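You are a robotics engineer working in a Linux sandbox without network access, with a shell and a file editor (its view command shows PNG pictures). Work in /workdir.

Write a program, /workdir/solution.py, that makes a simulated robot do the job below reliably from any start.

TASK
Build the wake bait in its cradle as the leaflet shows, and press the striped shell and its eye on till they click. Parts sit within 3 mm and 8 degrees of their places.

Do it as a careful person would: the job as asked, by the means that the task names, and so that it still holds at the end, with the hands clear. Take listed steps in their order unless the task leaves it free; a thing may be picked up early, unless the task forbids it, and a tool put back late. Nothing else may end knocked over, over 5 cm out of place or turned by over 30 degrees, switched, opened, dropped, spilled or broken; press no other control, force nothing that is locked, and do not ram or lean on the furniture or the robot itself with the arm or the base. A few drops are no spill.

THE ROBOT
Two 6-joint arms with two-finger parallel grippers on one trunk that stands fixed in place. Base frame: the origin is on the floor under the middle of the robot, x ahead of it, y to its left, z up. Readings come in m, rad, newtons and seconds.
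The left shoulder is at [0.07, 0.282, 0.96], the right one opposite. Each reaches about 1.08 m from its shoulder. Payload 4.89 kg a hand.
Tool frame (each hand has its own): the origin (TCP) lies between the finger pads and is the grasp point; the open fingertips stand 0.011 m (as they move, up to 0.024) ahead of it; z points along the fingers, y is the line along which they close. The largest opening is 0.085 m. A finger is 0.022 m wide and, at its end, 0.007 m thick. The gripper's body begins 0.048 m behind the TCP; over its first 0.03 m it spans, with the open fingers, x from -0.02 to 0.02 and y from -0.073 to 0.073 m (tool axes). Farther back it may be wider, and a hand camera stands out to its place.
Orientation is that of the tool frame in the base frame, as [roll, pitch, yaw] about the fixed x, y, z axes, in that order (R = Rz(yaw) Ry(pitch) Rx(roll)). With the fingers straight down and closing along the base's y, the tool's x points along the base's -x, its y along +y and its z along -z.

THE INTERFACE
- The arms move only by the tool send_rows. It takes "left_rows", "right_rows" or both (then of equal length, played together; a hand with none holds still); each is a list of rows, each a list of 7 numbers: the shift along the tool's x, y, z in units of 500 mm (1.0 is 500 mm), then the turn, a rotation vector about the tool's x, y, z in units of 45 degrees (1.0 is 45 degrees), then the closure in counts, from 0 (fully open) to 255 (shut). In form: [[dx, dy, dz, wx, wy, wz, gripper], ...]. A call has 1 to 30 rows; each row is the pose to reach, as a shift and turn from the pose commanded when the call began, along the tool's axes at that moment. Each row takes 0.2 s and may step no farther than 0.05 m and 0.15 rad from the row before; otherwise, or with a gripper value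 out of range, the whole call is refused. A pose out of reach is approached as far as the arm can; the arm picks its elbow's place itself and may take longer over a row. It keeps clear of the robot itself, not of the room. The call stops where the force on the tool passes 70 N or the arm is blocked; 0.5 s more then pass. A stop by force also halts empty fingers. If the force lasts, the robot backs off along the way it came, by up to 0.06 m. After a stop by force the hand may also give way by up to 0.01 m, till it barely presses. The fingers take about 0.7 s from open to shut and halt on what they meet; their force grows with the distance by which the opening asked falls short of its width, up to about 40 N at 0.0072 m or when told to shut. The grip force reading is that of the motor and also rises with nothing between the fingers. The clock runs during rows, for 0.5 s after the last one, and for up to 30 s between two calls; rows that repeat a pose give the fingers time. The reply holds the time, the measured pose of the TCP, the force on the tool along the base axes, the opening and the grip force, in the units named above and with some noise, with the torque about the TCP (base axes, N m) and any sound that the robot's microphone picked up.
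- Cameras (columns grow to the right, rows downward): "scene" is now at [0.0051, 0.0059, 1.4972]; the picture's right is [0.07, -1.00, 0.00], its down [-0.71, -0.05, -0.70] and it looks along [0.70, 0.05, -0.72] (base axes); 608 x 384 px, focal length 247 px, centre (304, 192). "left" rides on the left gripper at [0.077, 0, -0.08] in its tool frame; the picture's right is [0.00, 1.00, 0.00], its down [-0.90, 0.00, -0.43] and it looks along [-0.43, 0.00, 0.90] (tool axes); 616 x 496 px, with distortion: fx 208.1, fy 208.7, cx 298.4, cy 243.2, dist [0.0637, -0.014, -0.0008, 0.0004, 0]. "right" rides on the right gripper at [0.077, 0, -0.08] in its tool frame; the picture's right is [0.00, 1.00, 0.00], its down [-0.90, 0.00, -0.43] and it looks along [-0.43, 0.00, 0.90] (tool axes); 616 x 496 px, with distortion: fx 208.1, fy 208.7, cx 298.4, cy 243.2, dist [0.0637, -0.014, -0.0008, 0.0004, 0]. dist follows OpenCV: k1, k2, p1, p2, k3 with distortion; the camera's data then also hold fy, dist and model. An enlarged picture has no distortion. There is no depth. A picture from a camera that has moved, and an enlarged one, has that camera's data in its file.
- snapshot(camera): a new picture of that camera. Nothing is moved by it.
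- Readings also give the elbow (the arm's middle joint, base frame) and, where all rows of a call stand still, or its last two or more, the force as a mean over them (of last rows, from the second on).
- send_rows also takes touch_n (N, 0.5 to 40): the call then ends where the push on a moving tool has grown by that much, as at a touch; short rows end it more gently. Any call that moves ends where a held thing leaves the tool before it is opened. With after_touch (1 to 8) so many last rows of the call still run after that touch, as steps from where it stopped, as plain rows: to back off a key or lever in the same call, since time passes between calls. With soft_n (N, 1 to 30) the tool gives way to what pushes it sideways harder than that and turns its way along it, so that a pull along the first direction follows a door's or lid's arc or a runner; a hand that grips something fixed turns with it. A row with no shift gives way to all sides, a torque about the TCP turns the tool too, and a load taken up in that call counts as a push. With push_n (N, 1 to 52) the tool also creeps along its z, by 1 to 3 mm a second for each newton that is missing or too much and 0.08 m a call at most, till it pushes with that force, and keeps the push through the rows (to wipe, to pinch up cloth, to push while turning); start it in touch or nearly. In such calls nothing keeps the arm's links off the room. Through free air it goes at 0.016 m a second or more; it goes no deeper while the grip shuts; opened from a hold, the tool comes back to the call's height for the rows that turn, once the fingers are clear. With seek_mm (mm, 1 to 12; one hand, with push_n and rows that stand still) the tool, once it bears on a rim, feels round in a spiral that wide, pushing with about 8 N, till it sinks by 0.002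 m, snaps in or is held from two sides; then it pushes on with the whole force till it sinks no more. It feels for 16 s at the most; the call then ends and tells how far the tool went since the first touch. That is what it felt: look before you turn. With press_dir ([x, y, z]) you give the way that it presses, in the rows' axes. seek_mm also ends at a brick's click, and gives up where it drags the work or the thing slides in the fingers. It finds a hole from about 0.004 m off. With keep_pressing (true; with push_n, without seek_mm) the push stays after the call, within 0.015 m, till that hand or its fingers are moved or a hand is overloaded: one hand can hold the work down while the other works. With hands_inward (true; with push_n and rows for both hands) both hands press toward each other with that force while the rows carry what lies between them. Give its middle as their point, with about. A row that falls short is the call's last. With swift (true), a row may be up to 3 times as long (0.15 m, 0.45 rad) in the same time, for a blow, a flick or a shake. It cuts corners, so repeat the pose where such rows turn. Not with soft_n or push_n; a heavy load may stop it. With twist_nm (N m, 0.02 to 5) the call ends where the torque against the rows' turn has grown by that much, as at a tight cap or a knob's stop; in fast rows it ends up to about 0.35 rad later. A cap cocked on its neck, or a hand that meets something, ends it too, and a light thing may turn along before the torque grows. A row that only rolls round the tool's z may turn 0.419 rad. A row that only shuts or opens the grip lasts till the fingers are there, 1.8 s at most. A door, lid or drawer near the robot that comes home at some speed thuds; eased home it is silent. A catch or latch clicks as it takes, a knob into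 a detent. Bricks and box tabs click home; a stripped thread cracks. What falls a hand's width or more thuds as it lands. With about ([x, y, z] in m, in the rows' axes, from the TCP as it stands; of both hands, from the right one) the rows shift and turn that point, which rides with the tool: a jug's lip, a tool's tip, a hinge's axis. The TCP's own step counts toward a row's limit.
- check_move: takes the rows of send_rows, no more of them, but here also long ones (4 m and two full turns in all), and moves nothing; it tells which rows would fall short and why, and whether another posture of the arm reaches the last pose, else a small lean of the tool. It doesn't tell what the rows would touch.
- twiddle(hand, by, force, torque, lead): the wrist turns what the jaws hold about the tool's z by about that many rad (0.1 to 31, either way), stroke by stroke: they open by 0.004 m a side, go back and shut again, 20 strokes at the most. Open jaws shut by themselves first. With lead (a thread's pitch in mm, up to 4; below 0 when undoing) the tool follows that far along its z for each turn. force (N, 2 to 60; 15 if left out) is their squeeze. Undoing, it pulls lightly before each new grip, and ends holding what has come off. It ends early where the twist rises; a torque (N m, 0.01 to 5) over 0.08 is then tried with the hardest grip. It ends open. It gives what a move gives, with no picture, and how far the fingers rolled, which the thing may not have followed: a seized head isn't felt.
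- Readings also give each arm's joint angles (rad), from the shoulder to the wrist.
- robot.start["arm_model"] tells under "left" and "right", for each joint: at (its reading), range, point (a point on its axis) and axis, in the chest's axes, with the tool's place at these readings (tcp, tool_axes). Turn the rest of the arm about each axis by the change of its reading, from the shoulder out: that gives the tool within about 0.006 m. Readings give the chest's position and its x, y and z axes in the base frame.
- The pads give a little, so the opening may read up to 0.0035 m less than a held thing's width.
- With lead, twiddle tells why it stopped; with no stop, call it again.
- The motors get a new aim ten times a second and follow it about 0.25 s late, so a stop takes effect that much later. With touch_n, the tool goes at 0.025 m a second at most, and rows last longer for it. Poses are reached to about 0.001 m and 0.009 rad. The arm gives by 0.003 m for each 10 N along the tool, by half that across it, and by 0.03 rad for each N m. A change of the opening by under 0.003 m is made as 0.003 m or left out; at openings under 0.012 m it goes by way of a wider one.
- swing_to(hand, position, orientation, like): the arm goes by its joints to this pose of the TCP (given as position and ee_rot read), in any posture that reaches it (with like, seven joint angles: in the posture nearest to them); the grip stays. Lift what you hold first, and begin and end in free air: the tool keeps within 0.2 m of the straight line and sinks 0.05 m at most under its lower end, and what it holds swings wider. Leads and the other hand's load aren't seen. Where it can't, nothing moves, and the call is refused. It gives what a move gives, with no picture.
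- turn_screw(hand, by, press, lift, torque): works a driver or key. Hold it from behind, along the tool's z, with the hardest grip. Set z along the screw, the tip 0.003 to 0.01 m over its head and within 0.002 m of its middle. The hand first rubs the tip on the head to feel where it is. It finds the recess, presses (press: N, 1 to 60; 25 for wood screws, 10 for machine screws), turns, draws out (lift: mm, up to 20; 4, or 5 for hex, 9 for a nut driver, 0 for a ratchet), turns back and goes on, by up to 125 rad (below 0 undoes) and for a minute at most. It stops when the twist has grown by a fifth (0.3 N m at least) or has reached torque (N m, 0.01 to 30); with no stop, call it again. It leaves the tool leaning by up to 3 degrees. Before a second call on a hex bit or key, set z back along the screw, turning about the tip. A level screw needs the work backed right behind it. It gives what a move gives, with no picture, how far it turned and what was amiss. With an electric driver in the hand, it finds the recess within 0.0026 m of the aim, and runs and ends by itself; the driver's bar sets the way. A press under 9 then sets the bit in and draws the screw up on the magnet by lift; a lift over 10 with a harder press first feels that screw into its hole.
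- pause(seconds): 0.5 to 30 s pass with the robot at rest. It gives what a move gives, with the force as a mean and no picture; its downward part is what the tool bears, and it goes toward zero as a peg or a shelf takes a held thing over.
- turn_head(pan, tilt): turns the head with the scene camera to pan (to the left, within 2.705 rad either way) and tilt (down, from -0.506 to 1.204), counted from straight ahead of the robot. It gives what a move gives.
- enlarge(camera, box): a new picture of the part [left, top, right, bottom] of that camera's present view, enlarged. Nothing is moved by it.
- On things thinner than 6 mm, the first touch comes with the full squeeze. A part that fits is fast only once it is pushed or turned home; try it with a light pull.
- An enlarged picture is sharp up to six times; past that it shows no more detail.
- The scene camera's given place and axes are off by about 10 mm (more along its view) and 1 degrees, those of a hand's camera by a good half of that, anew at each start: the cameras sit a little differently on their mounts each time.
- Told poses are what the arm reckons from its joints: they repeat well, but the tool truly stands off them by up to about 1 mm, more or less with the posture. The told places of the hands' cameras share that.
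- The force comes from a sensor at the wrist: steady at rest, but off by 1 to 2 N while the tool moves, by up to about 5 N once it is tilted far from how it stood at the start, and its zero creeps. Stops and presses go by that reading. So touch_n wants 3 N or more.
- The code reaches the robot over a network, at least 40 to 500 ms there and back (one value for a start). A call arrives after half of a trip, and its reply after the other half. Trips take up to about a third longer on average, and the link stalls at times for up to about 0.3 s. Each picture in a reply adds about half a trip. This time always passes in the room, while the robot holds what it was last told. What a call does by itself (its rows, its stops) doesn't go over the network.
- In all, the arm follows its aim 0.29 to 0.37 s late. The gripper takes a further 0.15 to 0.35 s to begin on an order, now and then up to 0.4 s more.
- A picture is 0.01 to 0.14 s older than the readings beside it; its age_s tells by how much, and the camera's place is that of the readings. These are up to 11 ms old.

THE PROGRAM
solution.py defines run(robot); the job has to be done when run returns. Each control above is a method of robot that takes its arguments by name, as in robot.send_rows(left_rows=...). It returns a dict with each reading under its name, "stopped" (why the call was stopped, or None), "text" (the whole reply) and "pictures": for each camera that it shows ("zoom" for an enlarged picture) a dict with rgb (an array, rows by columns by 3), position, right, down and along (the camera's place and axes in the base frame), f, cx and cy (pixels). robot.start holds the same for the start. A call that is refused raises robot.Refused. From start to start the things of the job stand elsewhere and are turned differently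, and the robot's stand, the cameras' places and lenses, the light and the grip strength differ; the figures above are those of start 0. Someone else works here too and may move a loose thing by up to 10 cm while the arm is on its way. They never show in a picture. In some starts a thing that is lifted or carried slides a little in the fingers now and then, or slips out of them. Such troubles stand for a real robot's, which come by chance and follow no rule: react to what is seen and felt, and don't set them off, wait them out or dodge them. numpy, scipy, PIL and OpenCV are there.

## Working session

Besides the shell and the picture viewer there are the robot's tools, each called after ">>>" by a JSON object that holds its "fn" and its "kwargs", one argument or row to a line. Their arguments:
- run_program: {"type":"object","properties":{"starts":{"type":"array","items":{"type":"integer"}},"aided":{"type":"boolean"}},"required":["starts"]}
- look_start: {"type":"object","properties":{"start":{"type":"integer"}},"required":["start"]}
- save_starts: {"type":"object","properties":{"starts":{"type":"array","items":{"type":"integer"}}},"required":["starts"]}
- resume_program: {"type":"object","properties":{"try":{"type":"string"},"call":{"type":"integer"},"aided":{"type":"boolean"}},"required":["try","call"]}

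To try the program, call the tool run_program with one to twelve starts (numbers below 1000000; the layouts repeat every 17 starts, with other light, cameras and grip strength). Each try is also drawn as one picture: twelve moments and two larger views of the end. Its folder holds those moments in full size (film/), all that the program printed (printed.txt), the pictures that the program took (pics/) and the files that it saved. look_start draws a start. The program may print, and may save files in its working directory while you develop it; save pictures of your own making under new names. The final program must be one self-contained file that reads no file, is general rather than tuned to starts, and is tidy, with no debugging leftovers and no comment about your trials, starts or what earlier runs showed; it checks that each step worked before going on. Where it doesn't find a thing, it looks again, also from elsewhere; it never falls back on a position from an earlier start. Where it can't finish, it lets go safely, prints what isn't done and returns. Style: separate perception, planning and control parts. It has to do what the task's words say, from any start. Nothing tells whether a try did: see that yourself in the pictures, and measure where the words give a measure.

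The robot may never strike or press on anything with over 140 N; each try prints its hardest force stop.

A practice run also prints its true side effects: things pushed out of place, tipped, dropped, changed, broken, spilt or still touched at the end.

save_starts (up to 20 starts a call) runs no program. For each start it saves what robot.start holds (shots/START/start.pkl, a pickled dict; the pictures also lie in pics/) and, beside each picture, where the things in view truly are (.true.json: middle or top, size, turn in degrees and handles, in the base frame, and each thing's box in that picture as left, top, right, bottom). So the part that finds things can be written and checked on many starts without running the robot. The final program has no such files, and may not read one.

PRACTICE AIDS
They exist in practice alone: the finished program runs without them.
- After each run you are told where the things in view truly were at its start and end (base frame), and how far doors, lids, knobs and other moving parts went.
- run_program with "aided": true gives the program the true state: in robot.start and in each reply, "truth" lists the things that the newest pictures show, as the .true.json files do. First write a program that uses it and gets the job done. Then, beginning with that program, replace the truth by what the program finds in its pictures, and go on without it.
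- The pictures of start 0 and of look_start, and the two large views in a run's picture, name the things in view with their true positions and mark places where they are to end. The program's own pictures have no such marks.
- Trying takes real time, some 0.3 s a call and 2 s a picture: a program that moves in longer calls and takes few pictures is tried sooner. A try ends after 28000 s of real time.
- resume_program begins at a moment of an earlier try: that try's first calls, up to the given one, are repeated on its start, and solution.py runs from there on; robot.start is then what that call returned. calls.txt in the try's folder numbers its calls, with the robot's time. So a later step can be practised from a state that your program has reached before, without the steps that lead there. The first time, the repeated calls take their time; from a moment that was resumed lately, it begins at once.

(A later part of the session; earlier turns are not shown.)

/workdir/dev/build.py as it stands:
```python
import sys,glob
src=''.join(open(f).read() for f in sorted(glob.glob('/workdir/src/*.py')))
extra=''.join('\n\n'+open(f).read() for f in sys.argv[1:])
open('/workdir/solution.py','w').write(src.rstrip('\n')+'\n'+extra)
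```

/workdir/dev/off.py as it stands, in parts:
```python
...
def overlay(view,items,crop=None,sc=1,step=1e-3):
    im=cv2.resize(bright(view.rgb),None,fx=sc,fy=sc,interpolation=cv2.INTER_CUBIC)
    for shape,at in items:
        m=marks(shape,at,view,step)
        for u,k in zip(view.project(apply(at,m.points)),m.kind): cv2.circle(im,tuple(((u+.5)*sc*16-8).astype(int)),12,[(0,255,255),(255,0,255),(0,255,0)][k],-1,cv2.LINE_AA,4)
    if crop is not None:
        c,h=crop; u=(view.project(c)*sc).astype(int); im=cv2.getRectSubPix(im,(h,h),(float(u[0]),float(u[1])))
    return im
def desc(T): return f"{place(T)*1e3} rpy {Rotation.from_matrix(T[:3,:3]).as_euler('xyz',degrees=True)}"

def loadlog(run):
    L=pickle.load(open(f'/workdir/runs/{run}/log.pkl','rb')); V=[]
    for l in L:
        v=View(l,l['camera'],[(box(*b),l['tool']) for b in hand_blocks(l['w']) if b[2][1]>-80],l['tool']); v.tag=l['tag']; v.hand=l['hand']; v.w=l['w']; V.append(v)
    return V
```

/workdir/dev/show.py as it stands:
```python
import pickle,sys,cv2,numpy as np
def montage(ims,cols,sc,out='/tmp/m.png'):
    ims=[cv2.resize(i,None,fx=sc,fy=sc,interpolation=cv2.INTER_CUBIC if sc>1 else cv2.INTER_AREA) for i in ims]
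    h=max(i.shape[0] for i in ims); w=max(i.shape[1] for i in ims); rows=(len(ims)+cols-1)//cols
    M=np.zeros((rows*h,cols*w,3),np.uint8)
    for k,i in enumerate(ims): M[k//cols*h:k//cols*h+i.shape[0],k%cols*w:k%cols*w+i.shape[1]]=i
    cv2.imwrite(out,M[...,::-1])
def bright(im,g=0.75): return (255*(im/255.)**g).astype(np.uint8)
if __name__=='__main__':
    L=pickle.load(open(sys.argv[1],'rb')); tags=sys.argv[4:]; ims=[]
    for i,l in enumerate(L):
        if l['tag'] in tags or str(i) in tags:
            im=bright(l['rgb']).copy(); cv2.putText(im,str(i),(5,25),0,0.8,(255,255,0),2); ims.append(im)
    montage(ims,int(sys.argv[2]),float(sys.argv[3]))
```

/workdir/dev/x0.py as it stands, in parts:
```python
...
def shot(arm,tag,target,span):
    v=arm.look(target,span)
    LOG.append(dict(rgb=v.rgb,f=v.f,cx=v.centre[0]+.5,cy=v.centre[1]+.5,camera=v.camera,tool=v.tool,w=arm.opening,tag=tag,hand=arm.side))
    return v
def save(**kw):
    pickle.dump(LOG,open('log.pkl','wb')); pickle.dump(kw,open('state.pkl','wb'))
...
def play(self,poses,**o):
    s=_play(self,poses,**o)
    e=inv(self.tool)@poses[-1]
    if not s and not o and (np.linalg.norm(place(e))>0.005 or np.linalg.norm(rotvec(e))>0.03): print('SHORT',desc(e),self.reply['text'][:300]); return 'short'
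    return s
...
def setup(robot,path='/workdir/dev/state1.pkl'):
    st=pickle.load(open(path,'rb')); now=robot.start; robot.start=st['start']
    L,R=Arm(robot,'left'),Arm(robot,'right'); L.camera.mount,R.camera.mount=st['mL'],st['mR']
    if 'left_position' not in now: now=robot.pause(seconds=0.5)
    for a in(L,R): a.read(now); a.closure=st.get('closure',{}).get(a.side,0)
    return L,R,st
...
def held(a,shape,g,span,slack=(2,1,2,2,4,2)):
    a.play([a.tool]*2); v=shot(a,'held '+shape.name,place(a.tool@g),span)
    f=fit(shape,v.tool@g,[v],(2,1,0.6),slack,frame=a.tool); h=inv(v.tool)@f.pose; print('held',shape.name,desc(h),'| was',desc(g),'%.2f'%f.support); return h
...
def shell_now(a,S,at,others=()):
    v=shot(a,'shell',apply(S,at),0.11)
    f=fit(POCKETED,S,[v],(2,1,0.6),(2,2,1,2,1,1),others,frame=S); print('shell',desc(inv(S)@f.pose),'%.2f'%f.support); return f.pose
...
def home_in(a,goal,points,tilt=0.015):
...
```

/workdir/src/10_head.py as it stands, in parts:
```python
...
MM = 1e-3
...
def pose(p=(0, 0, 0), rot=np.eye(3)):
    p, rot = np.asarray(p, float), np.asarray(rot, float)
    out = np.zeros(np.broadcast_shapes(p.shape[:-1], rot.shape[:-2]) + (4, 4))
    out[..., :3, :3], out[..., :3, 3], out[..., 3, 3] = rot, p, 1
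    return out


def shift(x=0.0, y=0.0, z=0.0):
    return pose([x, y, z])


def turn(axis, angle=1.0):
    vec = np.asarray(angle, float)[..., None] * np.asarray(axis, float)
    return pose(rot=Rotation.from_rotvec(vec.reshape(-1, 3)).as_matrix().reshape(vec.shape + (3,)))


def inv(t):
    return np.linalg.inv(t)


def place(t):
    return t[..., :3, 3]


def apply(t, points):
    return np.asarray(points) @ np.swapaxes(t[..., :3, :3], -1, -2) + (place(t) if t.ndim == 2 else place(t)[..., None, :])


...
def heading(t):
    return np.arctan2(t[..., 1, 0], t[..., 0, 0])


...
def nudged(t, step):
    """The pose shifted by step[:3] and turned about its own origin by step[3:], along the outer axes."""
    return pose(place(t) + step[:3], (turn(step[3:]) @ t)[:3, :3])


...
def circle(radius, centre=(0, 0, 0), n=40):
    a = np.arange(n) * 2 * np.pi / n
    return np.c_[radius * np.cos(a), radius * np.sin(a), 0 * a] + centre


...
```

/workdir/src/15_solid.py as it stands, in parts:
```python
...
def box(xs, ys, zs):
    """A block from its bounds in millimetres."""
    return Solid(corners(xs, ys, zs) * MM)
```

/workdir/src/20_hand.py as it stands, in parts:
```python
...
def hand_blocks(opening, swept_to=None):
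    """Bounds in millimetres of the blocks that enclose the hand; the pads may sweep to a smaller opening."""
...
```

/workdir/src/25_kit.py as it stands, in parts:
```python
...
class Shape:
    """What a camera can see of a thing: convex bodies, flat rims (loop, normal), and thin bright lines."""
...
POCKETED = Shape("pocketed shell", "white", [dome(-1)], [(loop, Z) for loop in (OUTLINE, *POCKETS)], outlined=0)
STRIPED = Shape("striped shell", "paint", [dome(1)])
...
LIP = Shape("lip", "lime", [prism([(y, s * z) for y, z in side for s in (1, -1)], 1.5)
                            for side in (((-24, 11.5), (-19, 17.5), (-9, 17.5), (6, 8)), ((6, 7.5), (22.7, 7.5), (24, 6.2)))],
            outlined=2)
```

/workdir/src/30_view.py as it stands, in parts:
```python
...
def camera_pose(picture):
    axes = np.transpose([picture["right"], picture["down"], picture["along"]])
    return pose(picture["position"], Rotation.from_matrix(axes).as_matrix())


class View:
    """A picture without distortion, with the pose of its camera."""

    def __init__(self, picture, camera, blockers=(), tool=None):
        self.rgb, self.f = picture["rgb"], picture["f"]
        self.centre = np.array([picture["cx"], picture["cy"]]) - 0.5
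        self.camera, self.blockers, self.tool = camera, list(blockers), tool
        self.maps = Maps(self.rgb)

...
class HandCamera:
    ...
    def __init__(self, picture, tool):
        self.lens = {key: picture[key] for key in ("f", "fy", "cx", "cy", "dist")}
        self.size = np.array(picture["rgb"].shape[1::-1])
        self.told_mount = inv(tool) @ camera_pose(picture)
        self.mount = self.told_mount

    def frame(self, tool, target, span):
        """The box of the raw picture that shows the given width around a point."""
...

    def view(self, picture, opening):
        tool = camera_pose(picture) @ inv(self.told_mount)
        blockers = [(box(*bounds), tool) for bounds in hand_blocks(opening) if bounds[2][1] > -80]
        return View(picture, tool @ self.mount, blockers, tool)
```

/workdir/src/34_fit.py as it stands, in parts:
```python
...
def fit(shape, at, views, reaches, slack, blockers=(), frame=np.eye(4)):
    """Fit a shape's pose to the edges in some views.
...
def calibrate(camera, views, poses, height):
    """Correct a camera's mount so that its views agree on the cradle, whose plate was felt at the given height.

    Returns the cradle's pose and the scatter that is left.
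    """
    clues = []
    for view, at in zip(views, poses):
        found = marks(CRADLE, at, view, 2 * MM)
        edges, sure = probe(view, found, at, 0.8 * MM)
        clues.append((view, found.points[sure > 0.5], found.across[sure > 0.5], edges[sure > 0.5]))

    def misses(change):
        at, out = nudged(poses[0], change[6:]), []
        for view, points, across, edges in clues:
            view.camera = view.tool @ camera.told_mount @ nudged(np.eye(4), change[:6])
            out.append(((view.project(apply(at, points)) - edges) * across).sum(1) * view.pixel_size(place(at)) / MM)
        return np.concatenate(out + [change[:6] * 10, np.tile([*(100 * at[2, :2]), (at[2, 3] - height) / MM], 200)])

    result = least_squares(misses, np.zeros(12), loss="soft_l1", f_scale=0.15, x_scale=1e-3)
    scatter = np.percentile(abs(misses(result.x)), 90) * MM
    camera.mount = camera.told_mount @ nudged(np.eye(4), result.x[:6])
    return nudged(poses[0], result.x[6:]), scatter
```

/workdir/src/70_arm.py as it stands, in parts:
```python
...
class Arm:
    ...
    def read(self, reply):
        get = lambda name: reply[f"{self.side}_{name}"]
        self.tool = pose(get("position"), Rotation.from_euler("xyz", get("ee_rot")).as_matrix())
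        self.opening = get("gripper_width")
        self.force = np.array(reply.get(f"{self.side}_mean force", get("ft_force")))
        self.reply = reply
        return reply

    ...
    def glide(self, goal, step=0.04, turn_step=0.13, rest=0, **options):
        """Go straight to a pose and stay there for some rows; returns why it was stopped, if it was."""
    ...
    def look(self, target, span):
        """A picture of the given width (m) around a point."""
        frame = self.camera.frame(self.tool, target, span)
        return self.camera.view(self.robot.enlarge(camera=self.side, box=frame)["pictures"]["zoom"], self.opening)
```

View /tmp/m.png

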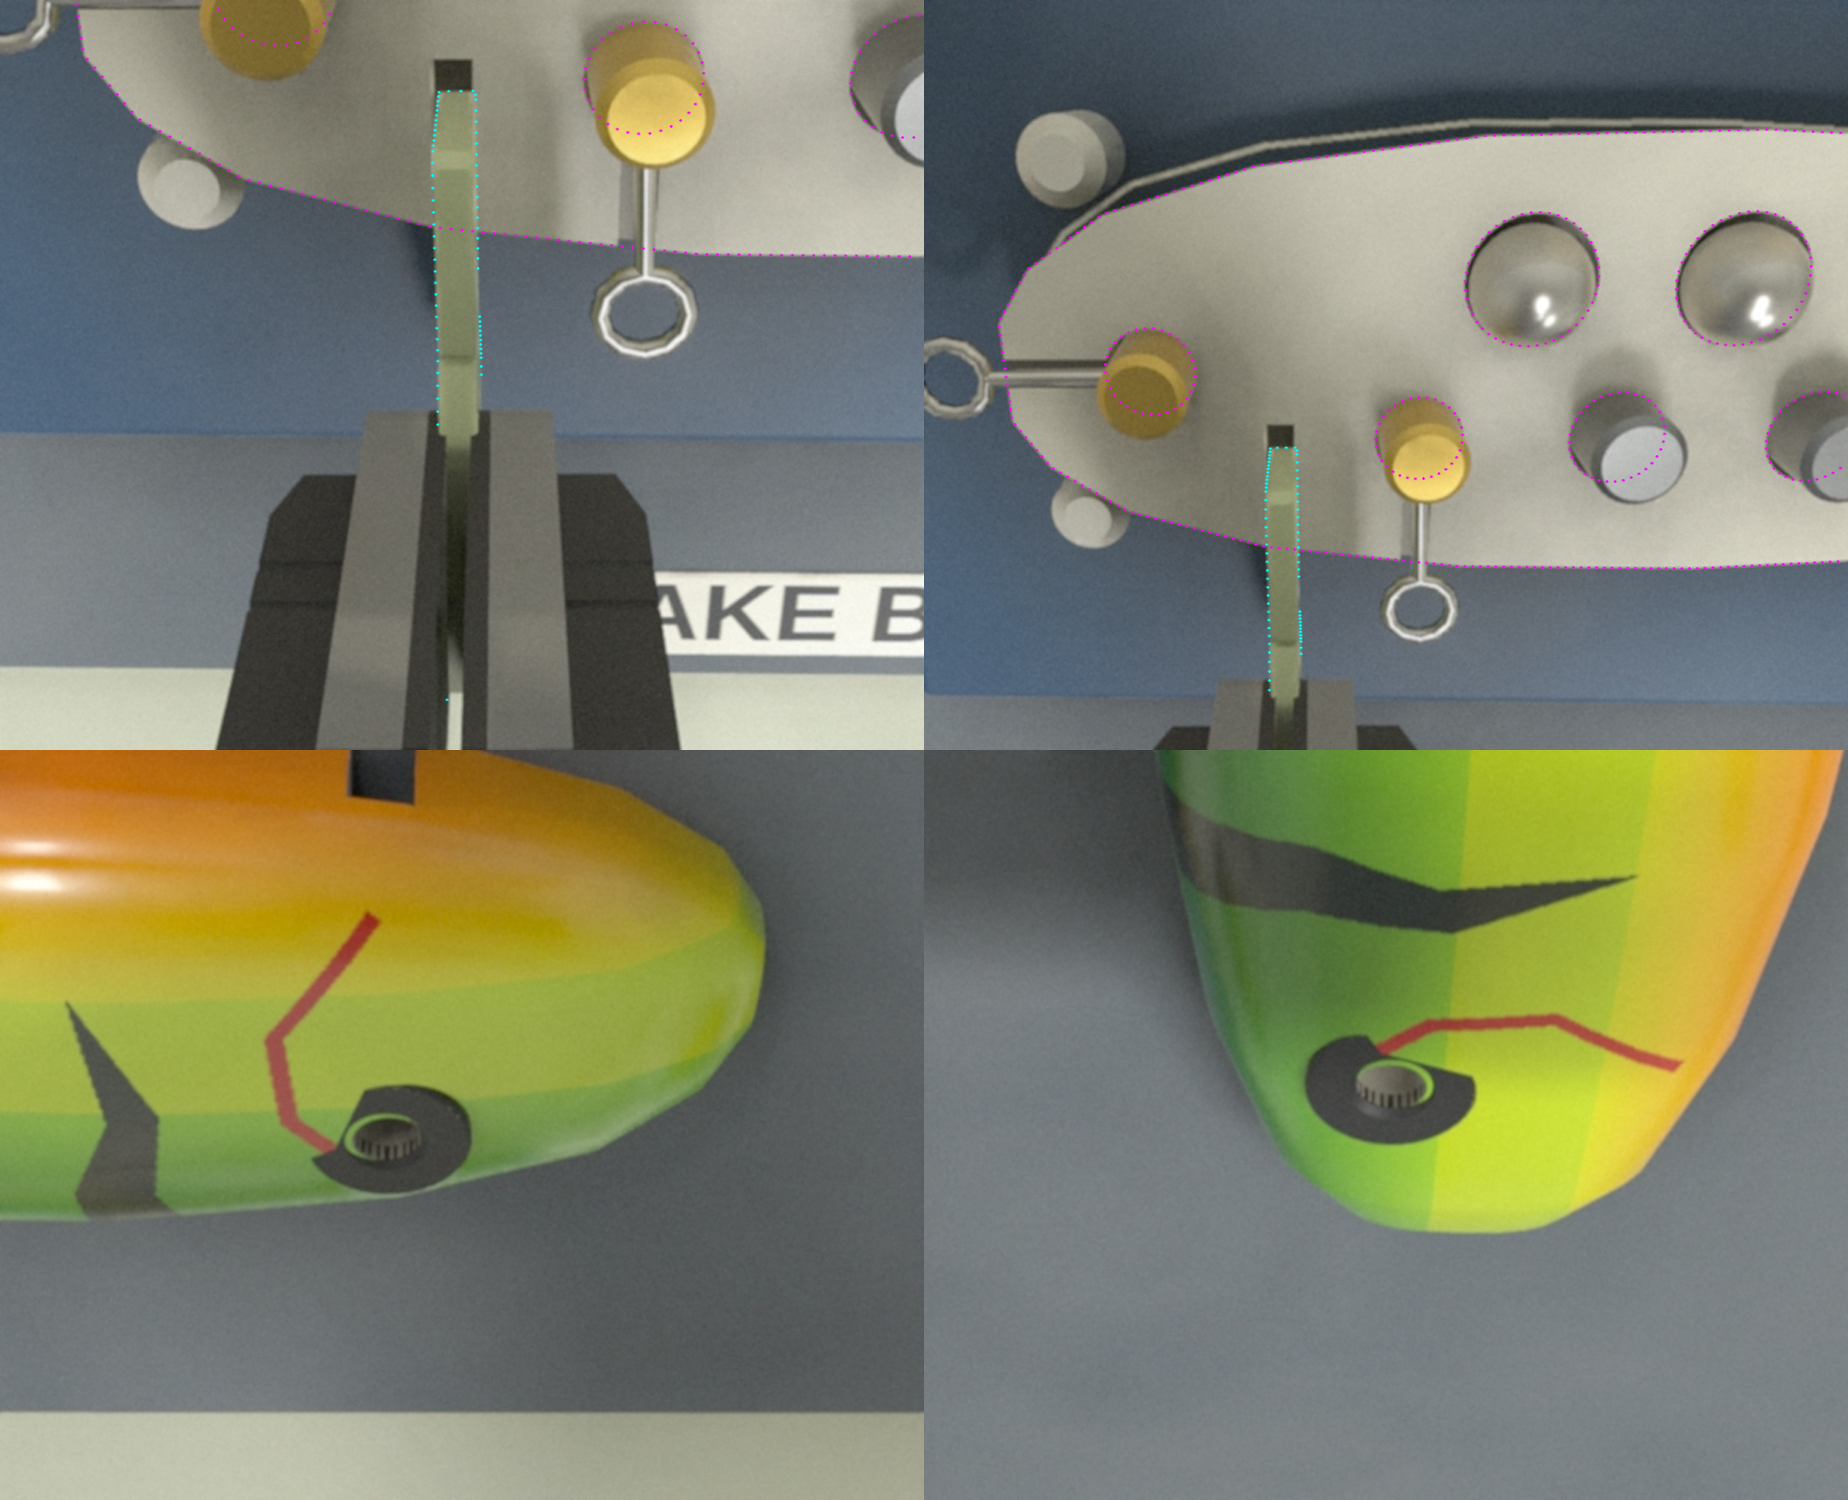

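```bash
cd /workdir && cat > dev/x8.py <<'E'
def run(robot):
    L,R,st=setup(robot,'/workdir/runs/015_start1/state.pkl'); S=st['S']; a=R; a.closure=255
    h=pose([9.6e-3,.18e-3,28.45e-3],Rotation.from_euler('xyz',[179.4,-.11,90.02],degrees=True).as_matrix())
    for dx,dy in((0,-1.5),(0.6,-1.5),(-0.6,-1.5),(0,0)):
        S=shell_now(a,S,np.array([-0.05,0,0]))
        G=pose(apply(S,[-0.063,-0.015,0]))@turn(Z,heading(S))@shift(y=-0.0165); T=G@shift(dx*MM,dy*MM)@inv(h); pts=apply(h,np.array([[0,0.008,-0.0075],[0,0.024,-0.0075]]))
        a.glide(shift(z=0.009)@T,step=0.005); home_in(a,shift(z=0.009)@T,pts); f0=a.force
        for i in range(9):
            a.play([shift(z=-0.001)@a.tool]*2); print(place(inv(G)@a.tool@h)*1e3,(a.force-f0).round(1),end=' | ')
            if (a.force-f0)[2]>9: break
        print(); shot(a,'low',apply(G,[0,0.015,0]),0.06)
        a.glide(shift(z=0.014)@T,step=0.003,rest=2); h=held(a,LIP,h,0.08,(2,1,2,1,3,1))
    save(**st)
E
python3 dev/build.py dev/x0.py dev/x8.py
```

```text
(no output)
```

>>> {"fn": "resume_program", "kwargs": {
  "try": "015_start1",
  "call": 417,
  "aided": true
}}

```text
start 1: the program ran to its end; ended at 691 s after 69 calls; force stops 0; side effects: wb lip is still touched; picture: runs/016_start1/film.png
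truly, at the start (base frame, m): lure cradle middle [0.736, 0.025, 0.764], turned -90.0 degrees; pocketed lure shell middle [0.891, 0.155, 0.758], turned -88.0 degrees; ballast slug middle [0.682, 0.314, 0.749], turned 82.0 degrees; rattle ball middle [0.671, 0.205, 0.767], turned -90.0 degrees; ballast slug middle [0.645, -0.021, 0.758], turned 158.0 degrees; rattle ball middle [0.721, 0.205, 0.767], turned -90.0 degrees; ballast slug middle [0.669, 0.239, 0.758], turned -146.0 degrees; rattle ball middle [0.771, 0.205, 0.767], turned -90.0 degrees; hook hanger middle [0.885, -0.222, 0.758], turned 86.0 degrees; hook hanger middle [0.819, -0.038, 0.758], turned 95.0 degrees; hook hanger middle [0.832, 0.052, 0.758], turned 130.0 degrees; hook hanger middle [0.635, -0.213, 0.758], turned 25.0 degrees; diving lip middle [0.73, -0.22, 0.768], turned -90.0 degrees; striped lure shell middle [0.891, -0.085, 0.758], turned -92.0 degrees; lure eye middle [0.778, -0.183, 0.756], turned 37.0 degrees; teal t-shirt middle [0.776, 0.464, 0.779], its own corners (two of the hem, then the upper outer ends) [[0.771, 0.383, 0.746], [0.753, 0.459, 0.745], [0.874, 0.48, 0.745], [0.703, 0.403, 0.747]], the middle of its top edge [0.829, 0.555, 0.746], 17% lying open
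truly, at the end (base frame, m): lure cradle middle [0.736, 0.025, 0.764], turned -90.0 degrees; pocketed lure shell middle [0.736, 0.025, 0.774], turned -89.0 degrees; ballast slug middle [0.728, -0.001, 0.782], turned 80.0 degrees; rattle ball middle [0.746, 0.036, 0.783], turned 93.0 degrees; ballast slug middle [0.728, 0.047, 0.782], turned -110.0 degrees; rattle ball middle [0.745, 0.06, 0.783], turned 91.0 degrees; ballast slug middle [0.728, 0.023, 0.782], turned -146.0 degrees; rattle ball middle [0.746, 0.012, 0.783], turned 91.0 degrees; hook hanger middle [0.721, -0.027, 0.782], turned -179.0 degrees; hook hanger middle [0.715, 0.07, 0.782], turned -177.0 degrees; hook hanger middle [0.734, 0.115, 0.782], turned 91.0 degrees; hook hanger middle [0.738, -0.065, 0.782], turned -90.0 degrees; diving lip middle [0.704, 0.088, 0.79], turned -89.0 degrees; striped lure shell middle [0.891, -0.085, 0.758], turned -92.0 degrees; lure eye middle [0.778, -0.183, 0.756], turned 37.0 degrees; wake bait kit board middle [0.796, 0.025, 0.752], turned -90.0 degrees
1 [ 0.03 -0.06 -0.25  0.03  0.01 -0.08] [-0.72 -0.61  0.22]
[ 0.2  -1.21  7.84] [ 0.3 -0.1 -0.4] | [ 0.1  -1.35  6.86] [0.1 0.2 0.7] | [ 0.11 -1.2   6.78] [0.1 0.  2. ] | [-0.25 -1.02  6.17] [-0.1  0.5  3. ] | [-0.53 -1.16  5.69] [0.  1.7 3.9] | [-0.66 -1.1   5.51] [-0.8 -0.3  6.4] | [-0.62 -0.95  5.43] [-0.9  0.3  7.7] | [-0.84 -0.99  5.26] [-2.6 -0.9  9.5] | 
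SHORT [-0.53 -1.29 -4.85] rpy [-0.09  0.6  -0.11] clock: 626.9
left_position: [0.4201, 0.4499, 1.0809]
left_ee_rot: [3.14, -0.002, 3.138]
left_ft_force: [-0.3, 0.4, -0.7]
left_mean force: [-0.38, 0.5, -0.64]
left_ft_torque: [-0.05, -0.05, 0.01]
left_gripper_width: 0.0176
left_finger_force: 0.0
left_joint angles: [-0.461, -0.372, 0.0, 2.026, 1.655, 
held lip [ 9.66  0.18 28.32] rpy [179.41  -0.25  89.96] | was [ 9.6   0.18 28.45] rpy [179.4   -0.11  90.02] 0.96
shell [ 0.1  -0.24  0.02] rpy [-0.01 -0.16 -0.36] 0.85
   home 3 [ 0.1   0.02  0.35  0.1  -0.01  0.38] [-0.36 -0.1  -0.09]
[ 0.52 -1.21  8.34] [0.2 0.6 0.4] | [ 0.52 -1.31  7.44] [0.2 0.8 1.3] | [ 0.41 -1.25  7.26] [-0.1  0.6  2.9] | [ 0.2  -1.09  6.68] [0.2 1.  3.9] | [ 1.18 -1.62  3.94] [-0.4  0.9  0.3] | [ 0.92 -1.31  2.74] [-0.3  0.4  0.9] | [ 0.82 -1.21  1.84] [0.1 0.  0.7] | [ 0.82 -1.24  1.43] [0.  0.1 1.8] | [ 0.82 -1.24  1.43] [ 0.2 -0.3  3.6] | 
held lip [ 9.64  0.19 28.39] rpy [179.86  -0.32  89.87] | was [ 9.66  0.18 28.32] rpy [179.41  -0.25  89.96] 0.95
shell [-0.21 -0.21 -0.01] rpy [-0.04  0.07 -0.42] 0.84
   home 3 [ 0.11 -0.07 -0.55  0.11 -0.15 -0.71] [-0.29  0.55 -0.27]
[-0.8  -1.16  7.84] [-0.4 -0.4  1.1] | [-0.9  -1.03  7.65] [-0.4 -0.3  2.2] | [-1.28 -0.87  6.87] [-0.4  0.2  3.6] | [-1.78 -0.67  6.17] [-0.6  0.8  3.6] | [-1.63 -0.67  6.07] [-0.7  1.4  4.7] | [-1.7  -0.52  5.99] [-1.2 -0.3  7.1] | [-1.58 -0.39  5.9 ] [-1.5  0.6  8.3] | [-1.78 -0.33  5.72] [-2.2  0.8 10.8] | 
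held lip [ 9.78  0.18 28.05] rpy [179.93  -0.28  89.98] | was [ 9.64  0.19 28.39] rpy [179.86  -0.32  89.87] 0.97
shell [-0.21  0.51  0.02] rpy [0.05 0.01 0.92] 0.85
   home 3 [-0.1  -0.03 -0.25 -0.1  -0.02 -0.05] [ 0.61 -0.72  0.03]
[ 0.1  -0.39  7.85] [-0.2  0.4  0.3] | [ 0.   -0.34  7.67] [-0.2  0.5  1.9] | [-0.39 -0.13  7.07] [-0.2  0.2  3.1] | [-0.52 -0.2   6.28] [-0.5  0.6  2.8] | [-0.72 -0.1   5.88] [-0.7  0.2  3.5] | [-0.59 -0.04  5.8 ] [-1.7  1.1  5.7] | [-0.92  0.12  5.82] [-2.4 -0.3  7.6] | [-0.87  0.37  5.74] [-2.9  0.3  9.5] | 
held lip [ 9.94  0.2  27.7 ] rpy [179.76  -0.29  89.96] | was [ 9.78  0.18 28.05] rpy [179.93  -0.28  89.98] 0.94
```

```bash
cd /workdir && python3 - <<'E'
exec(open('/workdir/dev/off.py').read())
V=loadlog('016_start1'); print([(i,v.tag) for i,v in enumerate(V)])
S=pickle.load(open('/workdir/runs/015_start1/state.pkl','rb'))['S']
SL=Shape('x','white',POCKETED.solids,[*POCKETED.rims,(np.array([(-64.8,-23,0),(-61.2,-23.4,0),(-61.2,-6.5,0),(-64.8,-6.5,0)])*MM,Z)],outlined=0)
ims=[]
for i in(0,1,4,7,10,3):
    f=fit(POCKETED,S,[V[i]],(2,1,.6),(2,2,1,4,2,1)); print(desc(inv(S)@f.pose),f.support)
    ims.append(overlay(V[i],[(SL,f.pose)],sc=2,crop=(apply(S,[-0.063,-0.014,0]),600)))
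montage(ims,3,1)
E
```

```text
[(0, 'shell'), (1, 'low'), (2, 'held lip'), (3, 'shell'), (4, 'low'), (5, 'held lip'), (6, 'shell'), (7, 'low'), (8, 'held lip'), (9, 'shell'), (10, 'low'), (11, 'held lip')]
[ 0.062 -0.173  0.086] rpy [0.075 0.008 0.009] 0.8418814461983261
[-1.004 -0.818  0.159] rpy [-0.383 -2.758 -0.36 ] 0.5953764160650451
[-0.133 -0.54   0.055] rpy [-0.249 -0.42  -0.451] 0.773605438117358
[-1.095 -0.567  0.006] rpy [ 0.246 -2.107 -0.224] 0.3802699042459085
[-1.127 -0.749  0.203] rpy [-0.592 -3.073 -0.378] 0.7381314924727747
[ 0.157 -0.409  0.113] rpy [ 0.06  -0.155 -0.346] 0.8514888533505431
```

View /tmp/m.png

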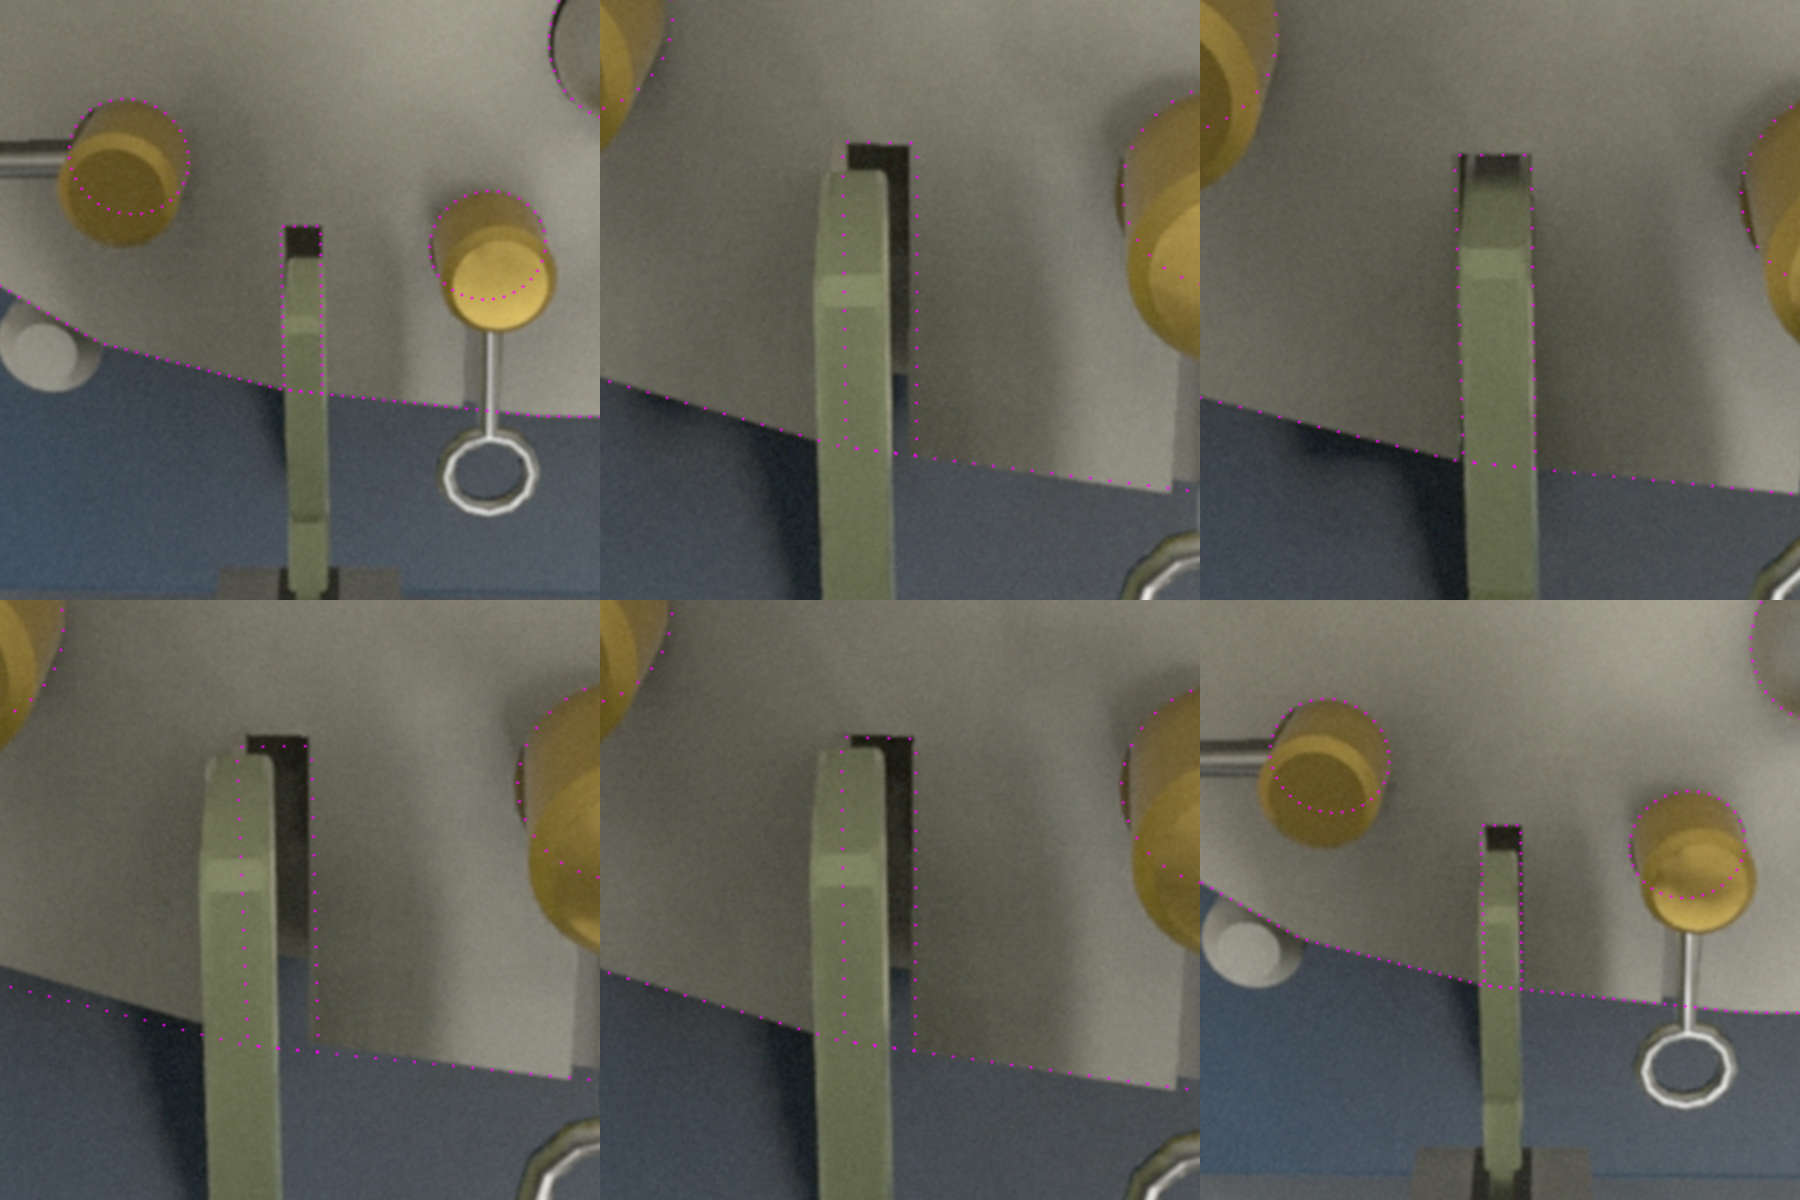

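```bash
cd /workdir && python3 - <<'E'
exec(open('/workdir/dev/off.py').read())
V=loadlog('016_start1')
S=pickle.load(open('/workdir/runs/015_start1/state.pkl','rb'))['S']
h=pose([9.6e-3,.18e-3,28.45e-3],Rotation.from_euler('xyz',[179.4,-.11,90.02],degrees=True).as_matrix())
for i,v in enumerate(V):
    f=fit(LIP,v.tool@h,[v],(2,1,.6),(2,2,2,1,3,1),frame=v.tool); g=fit(POCKETED,S,[v],(2,1,.6),(2,2,1,4,2,1))
    print(i,v.tag,desc(inv(v.tool)@f.pose),'%.2f'%f.support,'tab in shell',apply(inv(g.pose)@f.pose,[0,0.02,-0.0075])*1e3,'tool',place(inv(S)@v.tool)*1e3,'%.2f'%g.support)
E
```

```text
0 shell [ 9.754  0.198 28.223] rpy [179.473   0.011  90.073] 0.93 tab in shell [-62.183 -10.596   6.265] tool [-62.435 -40.976  41.828] 0.84
1 low [ 9.728  0.183 28.132] rpy [179.528  -0.364  89.963] 0.99 tab in shell [-64.016 -10.866   1.417] tool [-65.569 -41.44   33.937] 0.60
2 held lip [ 9.662  0.176 28.328] rpy [179.412  -0.245  89.957] 0.96 tab in shell [-62.937 -11.761   1.777] tool [-63.063 -40.929  38.068] 0.81
3 shell [ 9.676  0.198 28.355] rpy [179.47   -0.211  89.889] 0.99 tab in shell [-62.951 -11.812   1.682] tool [-63.065 -40.931  38.07 ] 0.85
4 low [ 9.399  0.191 28.235] rpy [179.261  -0.293  89.974] 0.93 tab in shell [-62.8   -12.169  -5.666] tool [-63.79  -41.396  30.083] 0.77
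5 held lip [ 9.577  0.177 28.557] rpy [179.888  -0.286  89.886] 0.95 tab in shell [-62.676 -12.172   4.925] tool [-63.403 -41.514  40.952] 0.79
6 shell [ 9.615  0.173 28.516] rpy [179.254  -0.238  89.74 ] 0.91 tab in shell [-62.793 -12.34    4.581] tool [-63.403 -41.512  40.951] 0.84
7 low [ 9.707  0.16  28.17 ] rpy [179.487  -0.335  89.942] 0.98 tab in shell [-64.52   -9.992   1.026] tool [-66.608 -39.549  34.78 ] 0.38
8 held lip [ 9.711  0.173 28.168] rpy [179.472  -0.228  89.993] 0.97 tab in shell [-63.695 -12.325   1.608] tool [-64.91  -41.462  38.111] 0.78
9 shell [ 9.78   0.186 28.158] rpy [179.48   -0.034  90.002] 1.00 tab in shell [-63.636 -12.297   1.603] tool [-64.915 -41.462  38.111] 0.85
10 low [ 9.741  0.177 28.053] rpy [179.433  -0.404  89.902] 0.96 tab in shell [-64.022  -9.75    1.973] tool [-64.952 -40.025  34.338] 0.74
11 held lip [ 9.757  0.182 28.115] rpy [179.265  -0.224  89.968] 0.94 tab in shell [-63.825 -11.243   1.273] tool [-64.237 -40.249  37.584] 0.80
```

```bash
cd /workdir && python3 - <<'E'
exec(open('/workdir/dev/off.py').read())
for s in (1,2,3):
    d=pickle.load(open(f'/workdir/shots/{s}/start.pkl','rb')); c=np.array(d['chest position'])
    for h in('left','right'):
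        A=pose(d['arm_model'][h]['tcp']+c,np.transpose(d['arm_model'][h]['tool_axes'])); B=pose(d[h+'_position'],Rotation.from_euler('xyz',d[h+'_ee_rot']).as_matrix())
        print(s,h,desc(inv(B)@A),'| mount',desc(inv(B)@camera_pose(d['pictures'][h])))
print(d['arm_model']['right']['tool_axes'],d['pictures']['right']['right'],d['pictures']['right']['position'])
V=loadlog('015_start1'); 
for v in V[2:5]: print(desc(v.tool))
E
grep -E "^(shut|at grasp)" runs/015_start1/printed.txt
```

```text
1 left [ 0.  -0.  -0.3] rpy [-0.052  0.029 -0.057] | mount [ 76.2    -0.178 -80.8  ] rpy [-25.453   0.039  89.873]
1 right [ 0.1 -0.1  0.1] rpy [-0.028 -0.023  0.006] | mount [ 76.661   0.451 -79.748] rpy [-25.486   0.011  89.954]
2 left [ 0.  -0.1  0. ] rpy [ 0.017 -0.034  0.068] | mount [ 77.5     0.213 -79.9  ] rpy [-25.558  -0.052  90.045]
2 right [-0.1 -0.1 -0.2] rpy [ 0.028 -0.011 -0.018] | mount [ 77.4    -0.484 -80.   ] rpy [-25.525  -0.042  89.955]
3 left [ 0.  -0.1 -0. ] rpy [-0.012 -0.034  0.045] | mount [ 77.661  -0.107 -80.245] rpy [-25.537   0.049  89.96 ]
3 right [-0.2 -0.1 -0.2] rpy [-0.006 -0.034 -0.022] | mount [ 77.5    -0.879 -80.3  ] rpy [-25.525   0.035  89.894]
[[-1.0, 0.0002, -0.0006], [0.0002, 1.0, -0.0003], [0.0006, -0.0003, -1.0]] [-0.001  1.     0.   ] [ 0.518 -0.142  1.116]
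[ 721.231 -218.534  836.555] rpy [179.854   0.1     0.084]
[694.569  87.152 822.188] rpy [179.67  -1.62   0.98]
[694.567  87.152 822.189] rpy [179.67   -1.619   0.98 ]
at grasp [ 720.4 -219.6  796.2] rpy [179.91   0.11   0.11] F [ 0.86  0.01 -0.03] w 14.0 g 0.0 | [] []
shut [ 720.4 -219.8  796.3] rpy [179.79   0.11   0.  ] F [ 0.83 -0.42  0.14] w 3.2 g 35.9 | [] []
```

```bash
cd /workdir && python3 - <<'E'
p='src/30_view.py'; s=open(p).read()
s=s.replace('''    def __init__(self, picture, camera, blockers=(), tool=None):
        self.rgb, self.f = picture["rgb"], picture["f"]
        self.centre = np.array([picture["cx"], picture["cy"]]) - 0.5
        self.camera, self.blockers, self.tool = camera, list(blockers), tool
''','''    def __init__(self, picture, correction=np.eye(4), blockers=()):
        self.rgb, self.f = picture["rgb"], picture["f"]
        self.centre = np.array([picture["cx"], picture["cy"]]) - 0.5
        self.told = camera_pose(picture)
        self.camera, self.blockers = self.told @ correction, list(blockers)
''')
s=s.replace('''        self.mount = self.told_mount

''','''        self.correction = np.eye(4)

    @property
    def mount(self):
        return self.told_mount @ self.correction

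''')
s=s.replace('''    def view(self, picture, opening):
        tool = camera_pose(picture) @ inv(self.told_mount)
        blockers = [(box(*bounds), tool) for bounds in hand_blocks(opening) if bounds[2][1] > -80]
        return View(picture, tool @ self.mount, blockers, tool)
''','''    def view(self, picture, tool, opening):
        blockers = [(box(*bounds), tool) for bounds in hand_blocks(opening) if bounds[2][1] > -80]
        return View(picture, self.correction, blockers)
''')
open(p,'w').write(s)
p='src/34_fit.py'; s=open(p).read()
s=s.replace("view.camera = view.tool @ camera.told_mount @ nudged(np.eye(4), change[:6])","view.camera = view.told @ nudged(np.eye(4), change[:6])")
s=s.replace("camera.mount = camera.told_mount @ nudged(np.eye(4), result.x[:6])","camera.correction = nudged(np.eye(4), result.x[:6])")
open(p,'w').write(s)
p='src/70_arm.py'; s=open(p).read()
s=s.replace('["zoom"], self.opening)','["zoom"], self.tool, self.opening)')
open(p,'w').write(s)
p='dev/x0.py'; s=open(p).read()
s=s.replace("    v=arm.look(target,span)\n","    v=arm.look(target,span); v.tool=arm.tool\n")
s=s.replace("L.camera.mount,R.camera.mount=st['mL'],st['mR']","L.camera.correction,R.camera.correction=inv(L.camera.told_mount)@st['mL'],inv(R.camera.told_mount)@st['mR']")
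open(p,'w').write(s)
p='dev/off.py'; s=open(p).read()
s=s.replace("v=View(l,l['camera'],[(box(*b),l['tool']) for b in hand_blocks(l['w']) if b[2][1]>-80],l['tool']);","c=l['camera']; v=View(dict(l,position=c[:3,3],right=c[:3,0],down=c[:3,1],along=c[:3,2]),np.eye(4),[(box(*b),l['tool']) for b in hand_blocks(l['w']) if b[2][1]>-80]); v.tool=l['tool'];")
open(p,'w').write(s)
E
cat > /tmp/sock.py <<'E'
exec(open('/workdir/dev/off.py').read())
V=loadlog('015_start1'); so=[v for v in V if v.tag=='socket']; st=[v for v in V if v.tag=='striped shell']
P=pickle.load(open('/workdir/runs/015_start1/state.pkl','rb'))['P']
ST=Shape('s',None,STRIPED.solids); f=fit(ST,P,st+so,(0.8,0.5),(2,2,1,.1,.1,1)); print(desc(P),desc(f.pose),f.support); P=f.pose
ims=[]
for R in (6.4,6.5,6.8,7):
  for r in (2.5,2.7,3.0):
    SO=Shape('so',None,[box((-1,1),(-1,1),(-9,-8))],[(circle(R*MM)[8:36],Z),(circle(r*MM),Z)],outlined=0)
    f=fit(SO,P@shift(-0.07,0.007,0.0145),so,(1.5,0.8,0.4,0.3),(2,2,2,.1,.1,.1)); print(R,r,desc(inv(P)@f.pose),f.support)
SO=Shape('so',None,[box((-1,1),(-1,1),(-9,-8))],[(circle(6.5*MM),Z),(circle(2.7*MM),Z)],outlined=0)
f=fit(SO,P@shift(-0.07,0.007,0.0145),so,(1.5,0.8,0.4,0.3),(2,2,2,.1,.1,.1))
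montage([overlay(v,[(SO,f.pose),(ST,P)],sc=3,crop=(place(f.pose),600),step=0.7e-3) for v in so],3,1)
E
python3 /tmp/sock.py
```

```text
[891.825 -85.27  747.439] rpy [ -0.172   0.07  -92.171] [891.361 -85.169 747.532] rpy [ -0.199   0.041 -92.007] 0.8306345510494226
6.4 2.5 [-69.983   6.95   14.769] rpy [0.    0.001 0.   ] 0.256945847294578
6.4 2.7 [-70.095   6.953  14.696] rpy [0.    0.001 0.   ] 0.26976647072991594
6.4 3.0 [-69.836   7.053  14.696] rpy [ 0.001 -0.    -0.   ] 0.23591264336892775
6.5 2.5 [-69.885   6.862  14.808] rpy [-0.  0. -0.] 0.24204641375941088
6.5 2.7 [-70.197   6.94   14.599] rpy [-0.  0. -0.] 0.25507284116803236
6.5 3.0 [-69.952   6.998  14.66 ] rpy [-0. -0. -0.] 0.24234148345844092
6.8 2.5 [-70.041   6.693  14.829] rpy [-0.  0. -0.] 0.2498956264925088
6.8 2.7 [-70.335   6.883  14.461] rpy [-0. -0. -0.] 0.2298962507765673
6.8 3.0 [-70.302   7.086  14.316] rpy [-0.001 -0.     0.   ] 0.27919860622707593
7 2.5 [-70.109   6.749  14.77 ] rpy [-0. -0. -0.] 0.21603915951895922
7 2.7 [-70.1    6.85  14.65] rpy [-0.  0.  0.] 0.23592096864405485
7 3.0 [-70.09    6.823  14.62 ] rpy [-0.001 -0.     0.   ] 0.2290890317698566
```

View /tmp/m.png

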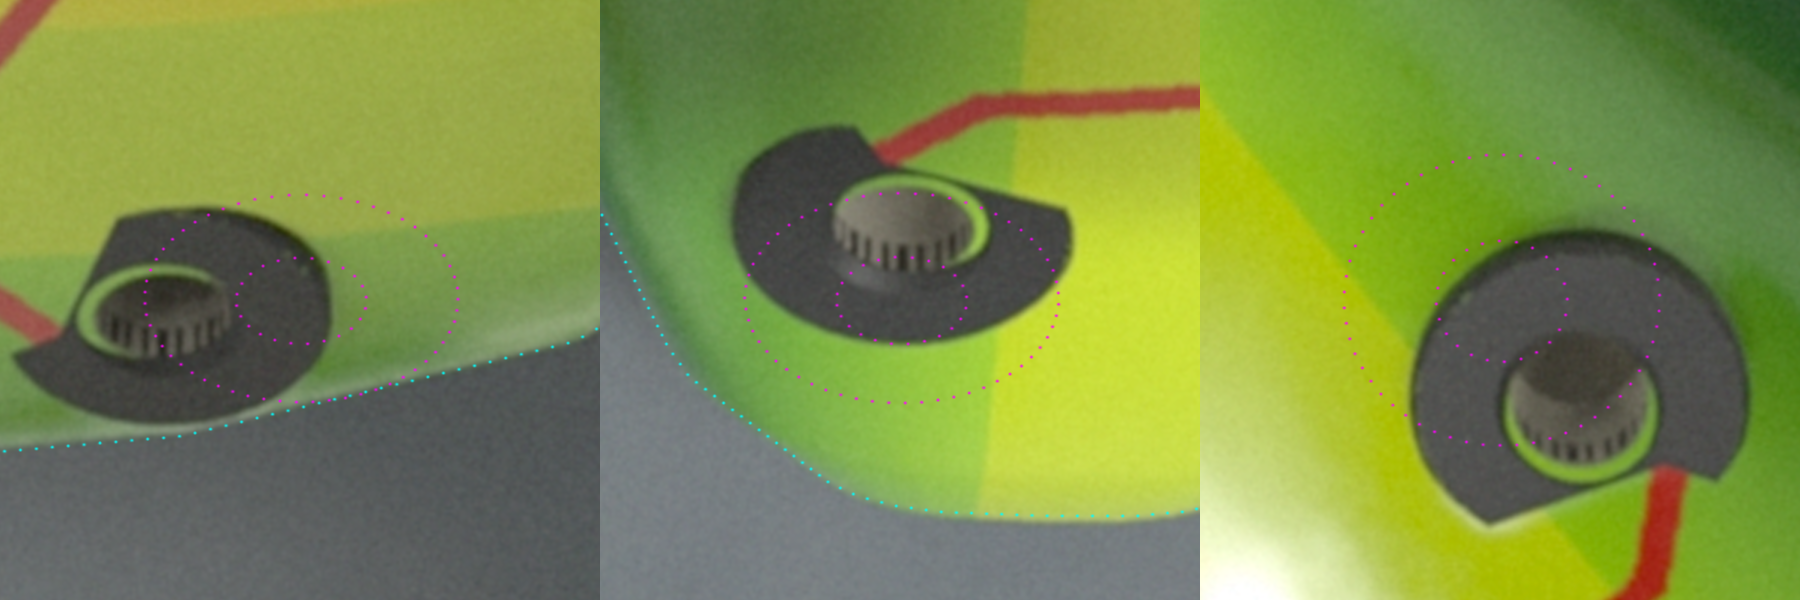

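```bash
cd /workdir && cat > /tmp/sock.py <<'E'
exec(open('/workdir/dev/off.py').read())
V=loadlog('015_start1'); so=[v for v in V if v.tag=='socket']; st=[v for v in V if v.tag=='striped shell']
P=pickle.load(open('/workdir/runs/015_start1/state.pkl','rb'))['P']
ST=Shape('s',None,STRIPED.solids); f=fit(ST,P,st+so,(0.8,0.5),(2,2,1,.1,.1,1)); P=f.pose
for R in (6.8,7,7.2,7.4):
    SO=Shape('so',None,[box((-1,1),(-1,1),(-9,-8))],[(circle(R*MM),Z)],outlined=0)
    f=fit(SO,P@shift(-0.0645,0.007,0.0148),so,(1.5,0.8,0.4,0.3),(2,2,2,.1,.1,.1)); print(R,desc(inv(P)@f.pose),f.support)
SO=Shape('so',None,[box((-1,1),(-1,1),(-9,-8))],[(circle(7*MM),Z)],outlined=0)
f=fit(SO,P@shift(-0.0645,0.007,0.0148),so,(1.5,0.8,0.4,0.3),(2,2,2,.1,.1,.1))
SO=Shape('so',None,[box((-1,1),(-1,1),(-9,-8))],[(circle(7*MM),Z),(circle(3.2*MM),Z),(circle(2.8*MM),Z)],outlined=0)
ims=[overlay(v,[(SO,f.pose),(ST,P)],sc=3,crop=(place(f.pose),500),step=0.7e-3) for v in so]
# eye
import sys; L=pickle.load(open('/workdir/runs/004_start1/log.pkl','rb'))
for i in (10,11,12): ims.append(cv2.resize(bright(L[i]['rgb'],0.55)[170:370,180:380],(500,500),interpolation=cv2.INTER_CUBIC))
montage(ims,3,1)
E
python3 /tmp/sock.py
```

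```text
6.8 [-64.768   7.206  15.615] rpy [-0.003  0.    -0.   ] 0.5770011650452838
7 [-64.906   7.059  15.344] rpy [-0.002  0.001 -0.   ] 0.5724546268506446
7.2 [-64.885   7.017  15.154] rpy [0.002 0.002 0.   ] 0.5492342543673882
7.4 [-64.536   7.247  15.328] rpy [ 0.    -0.002 -0.   ] 0.4491806974033451
```

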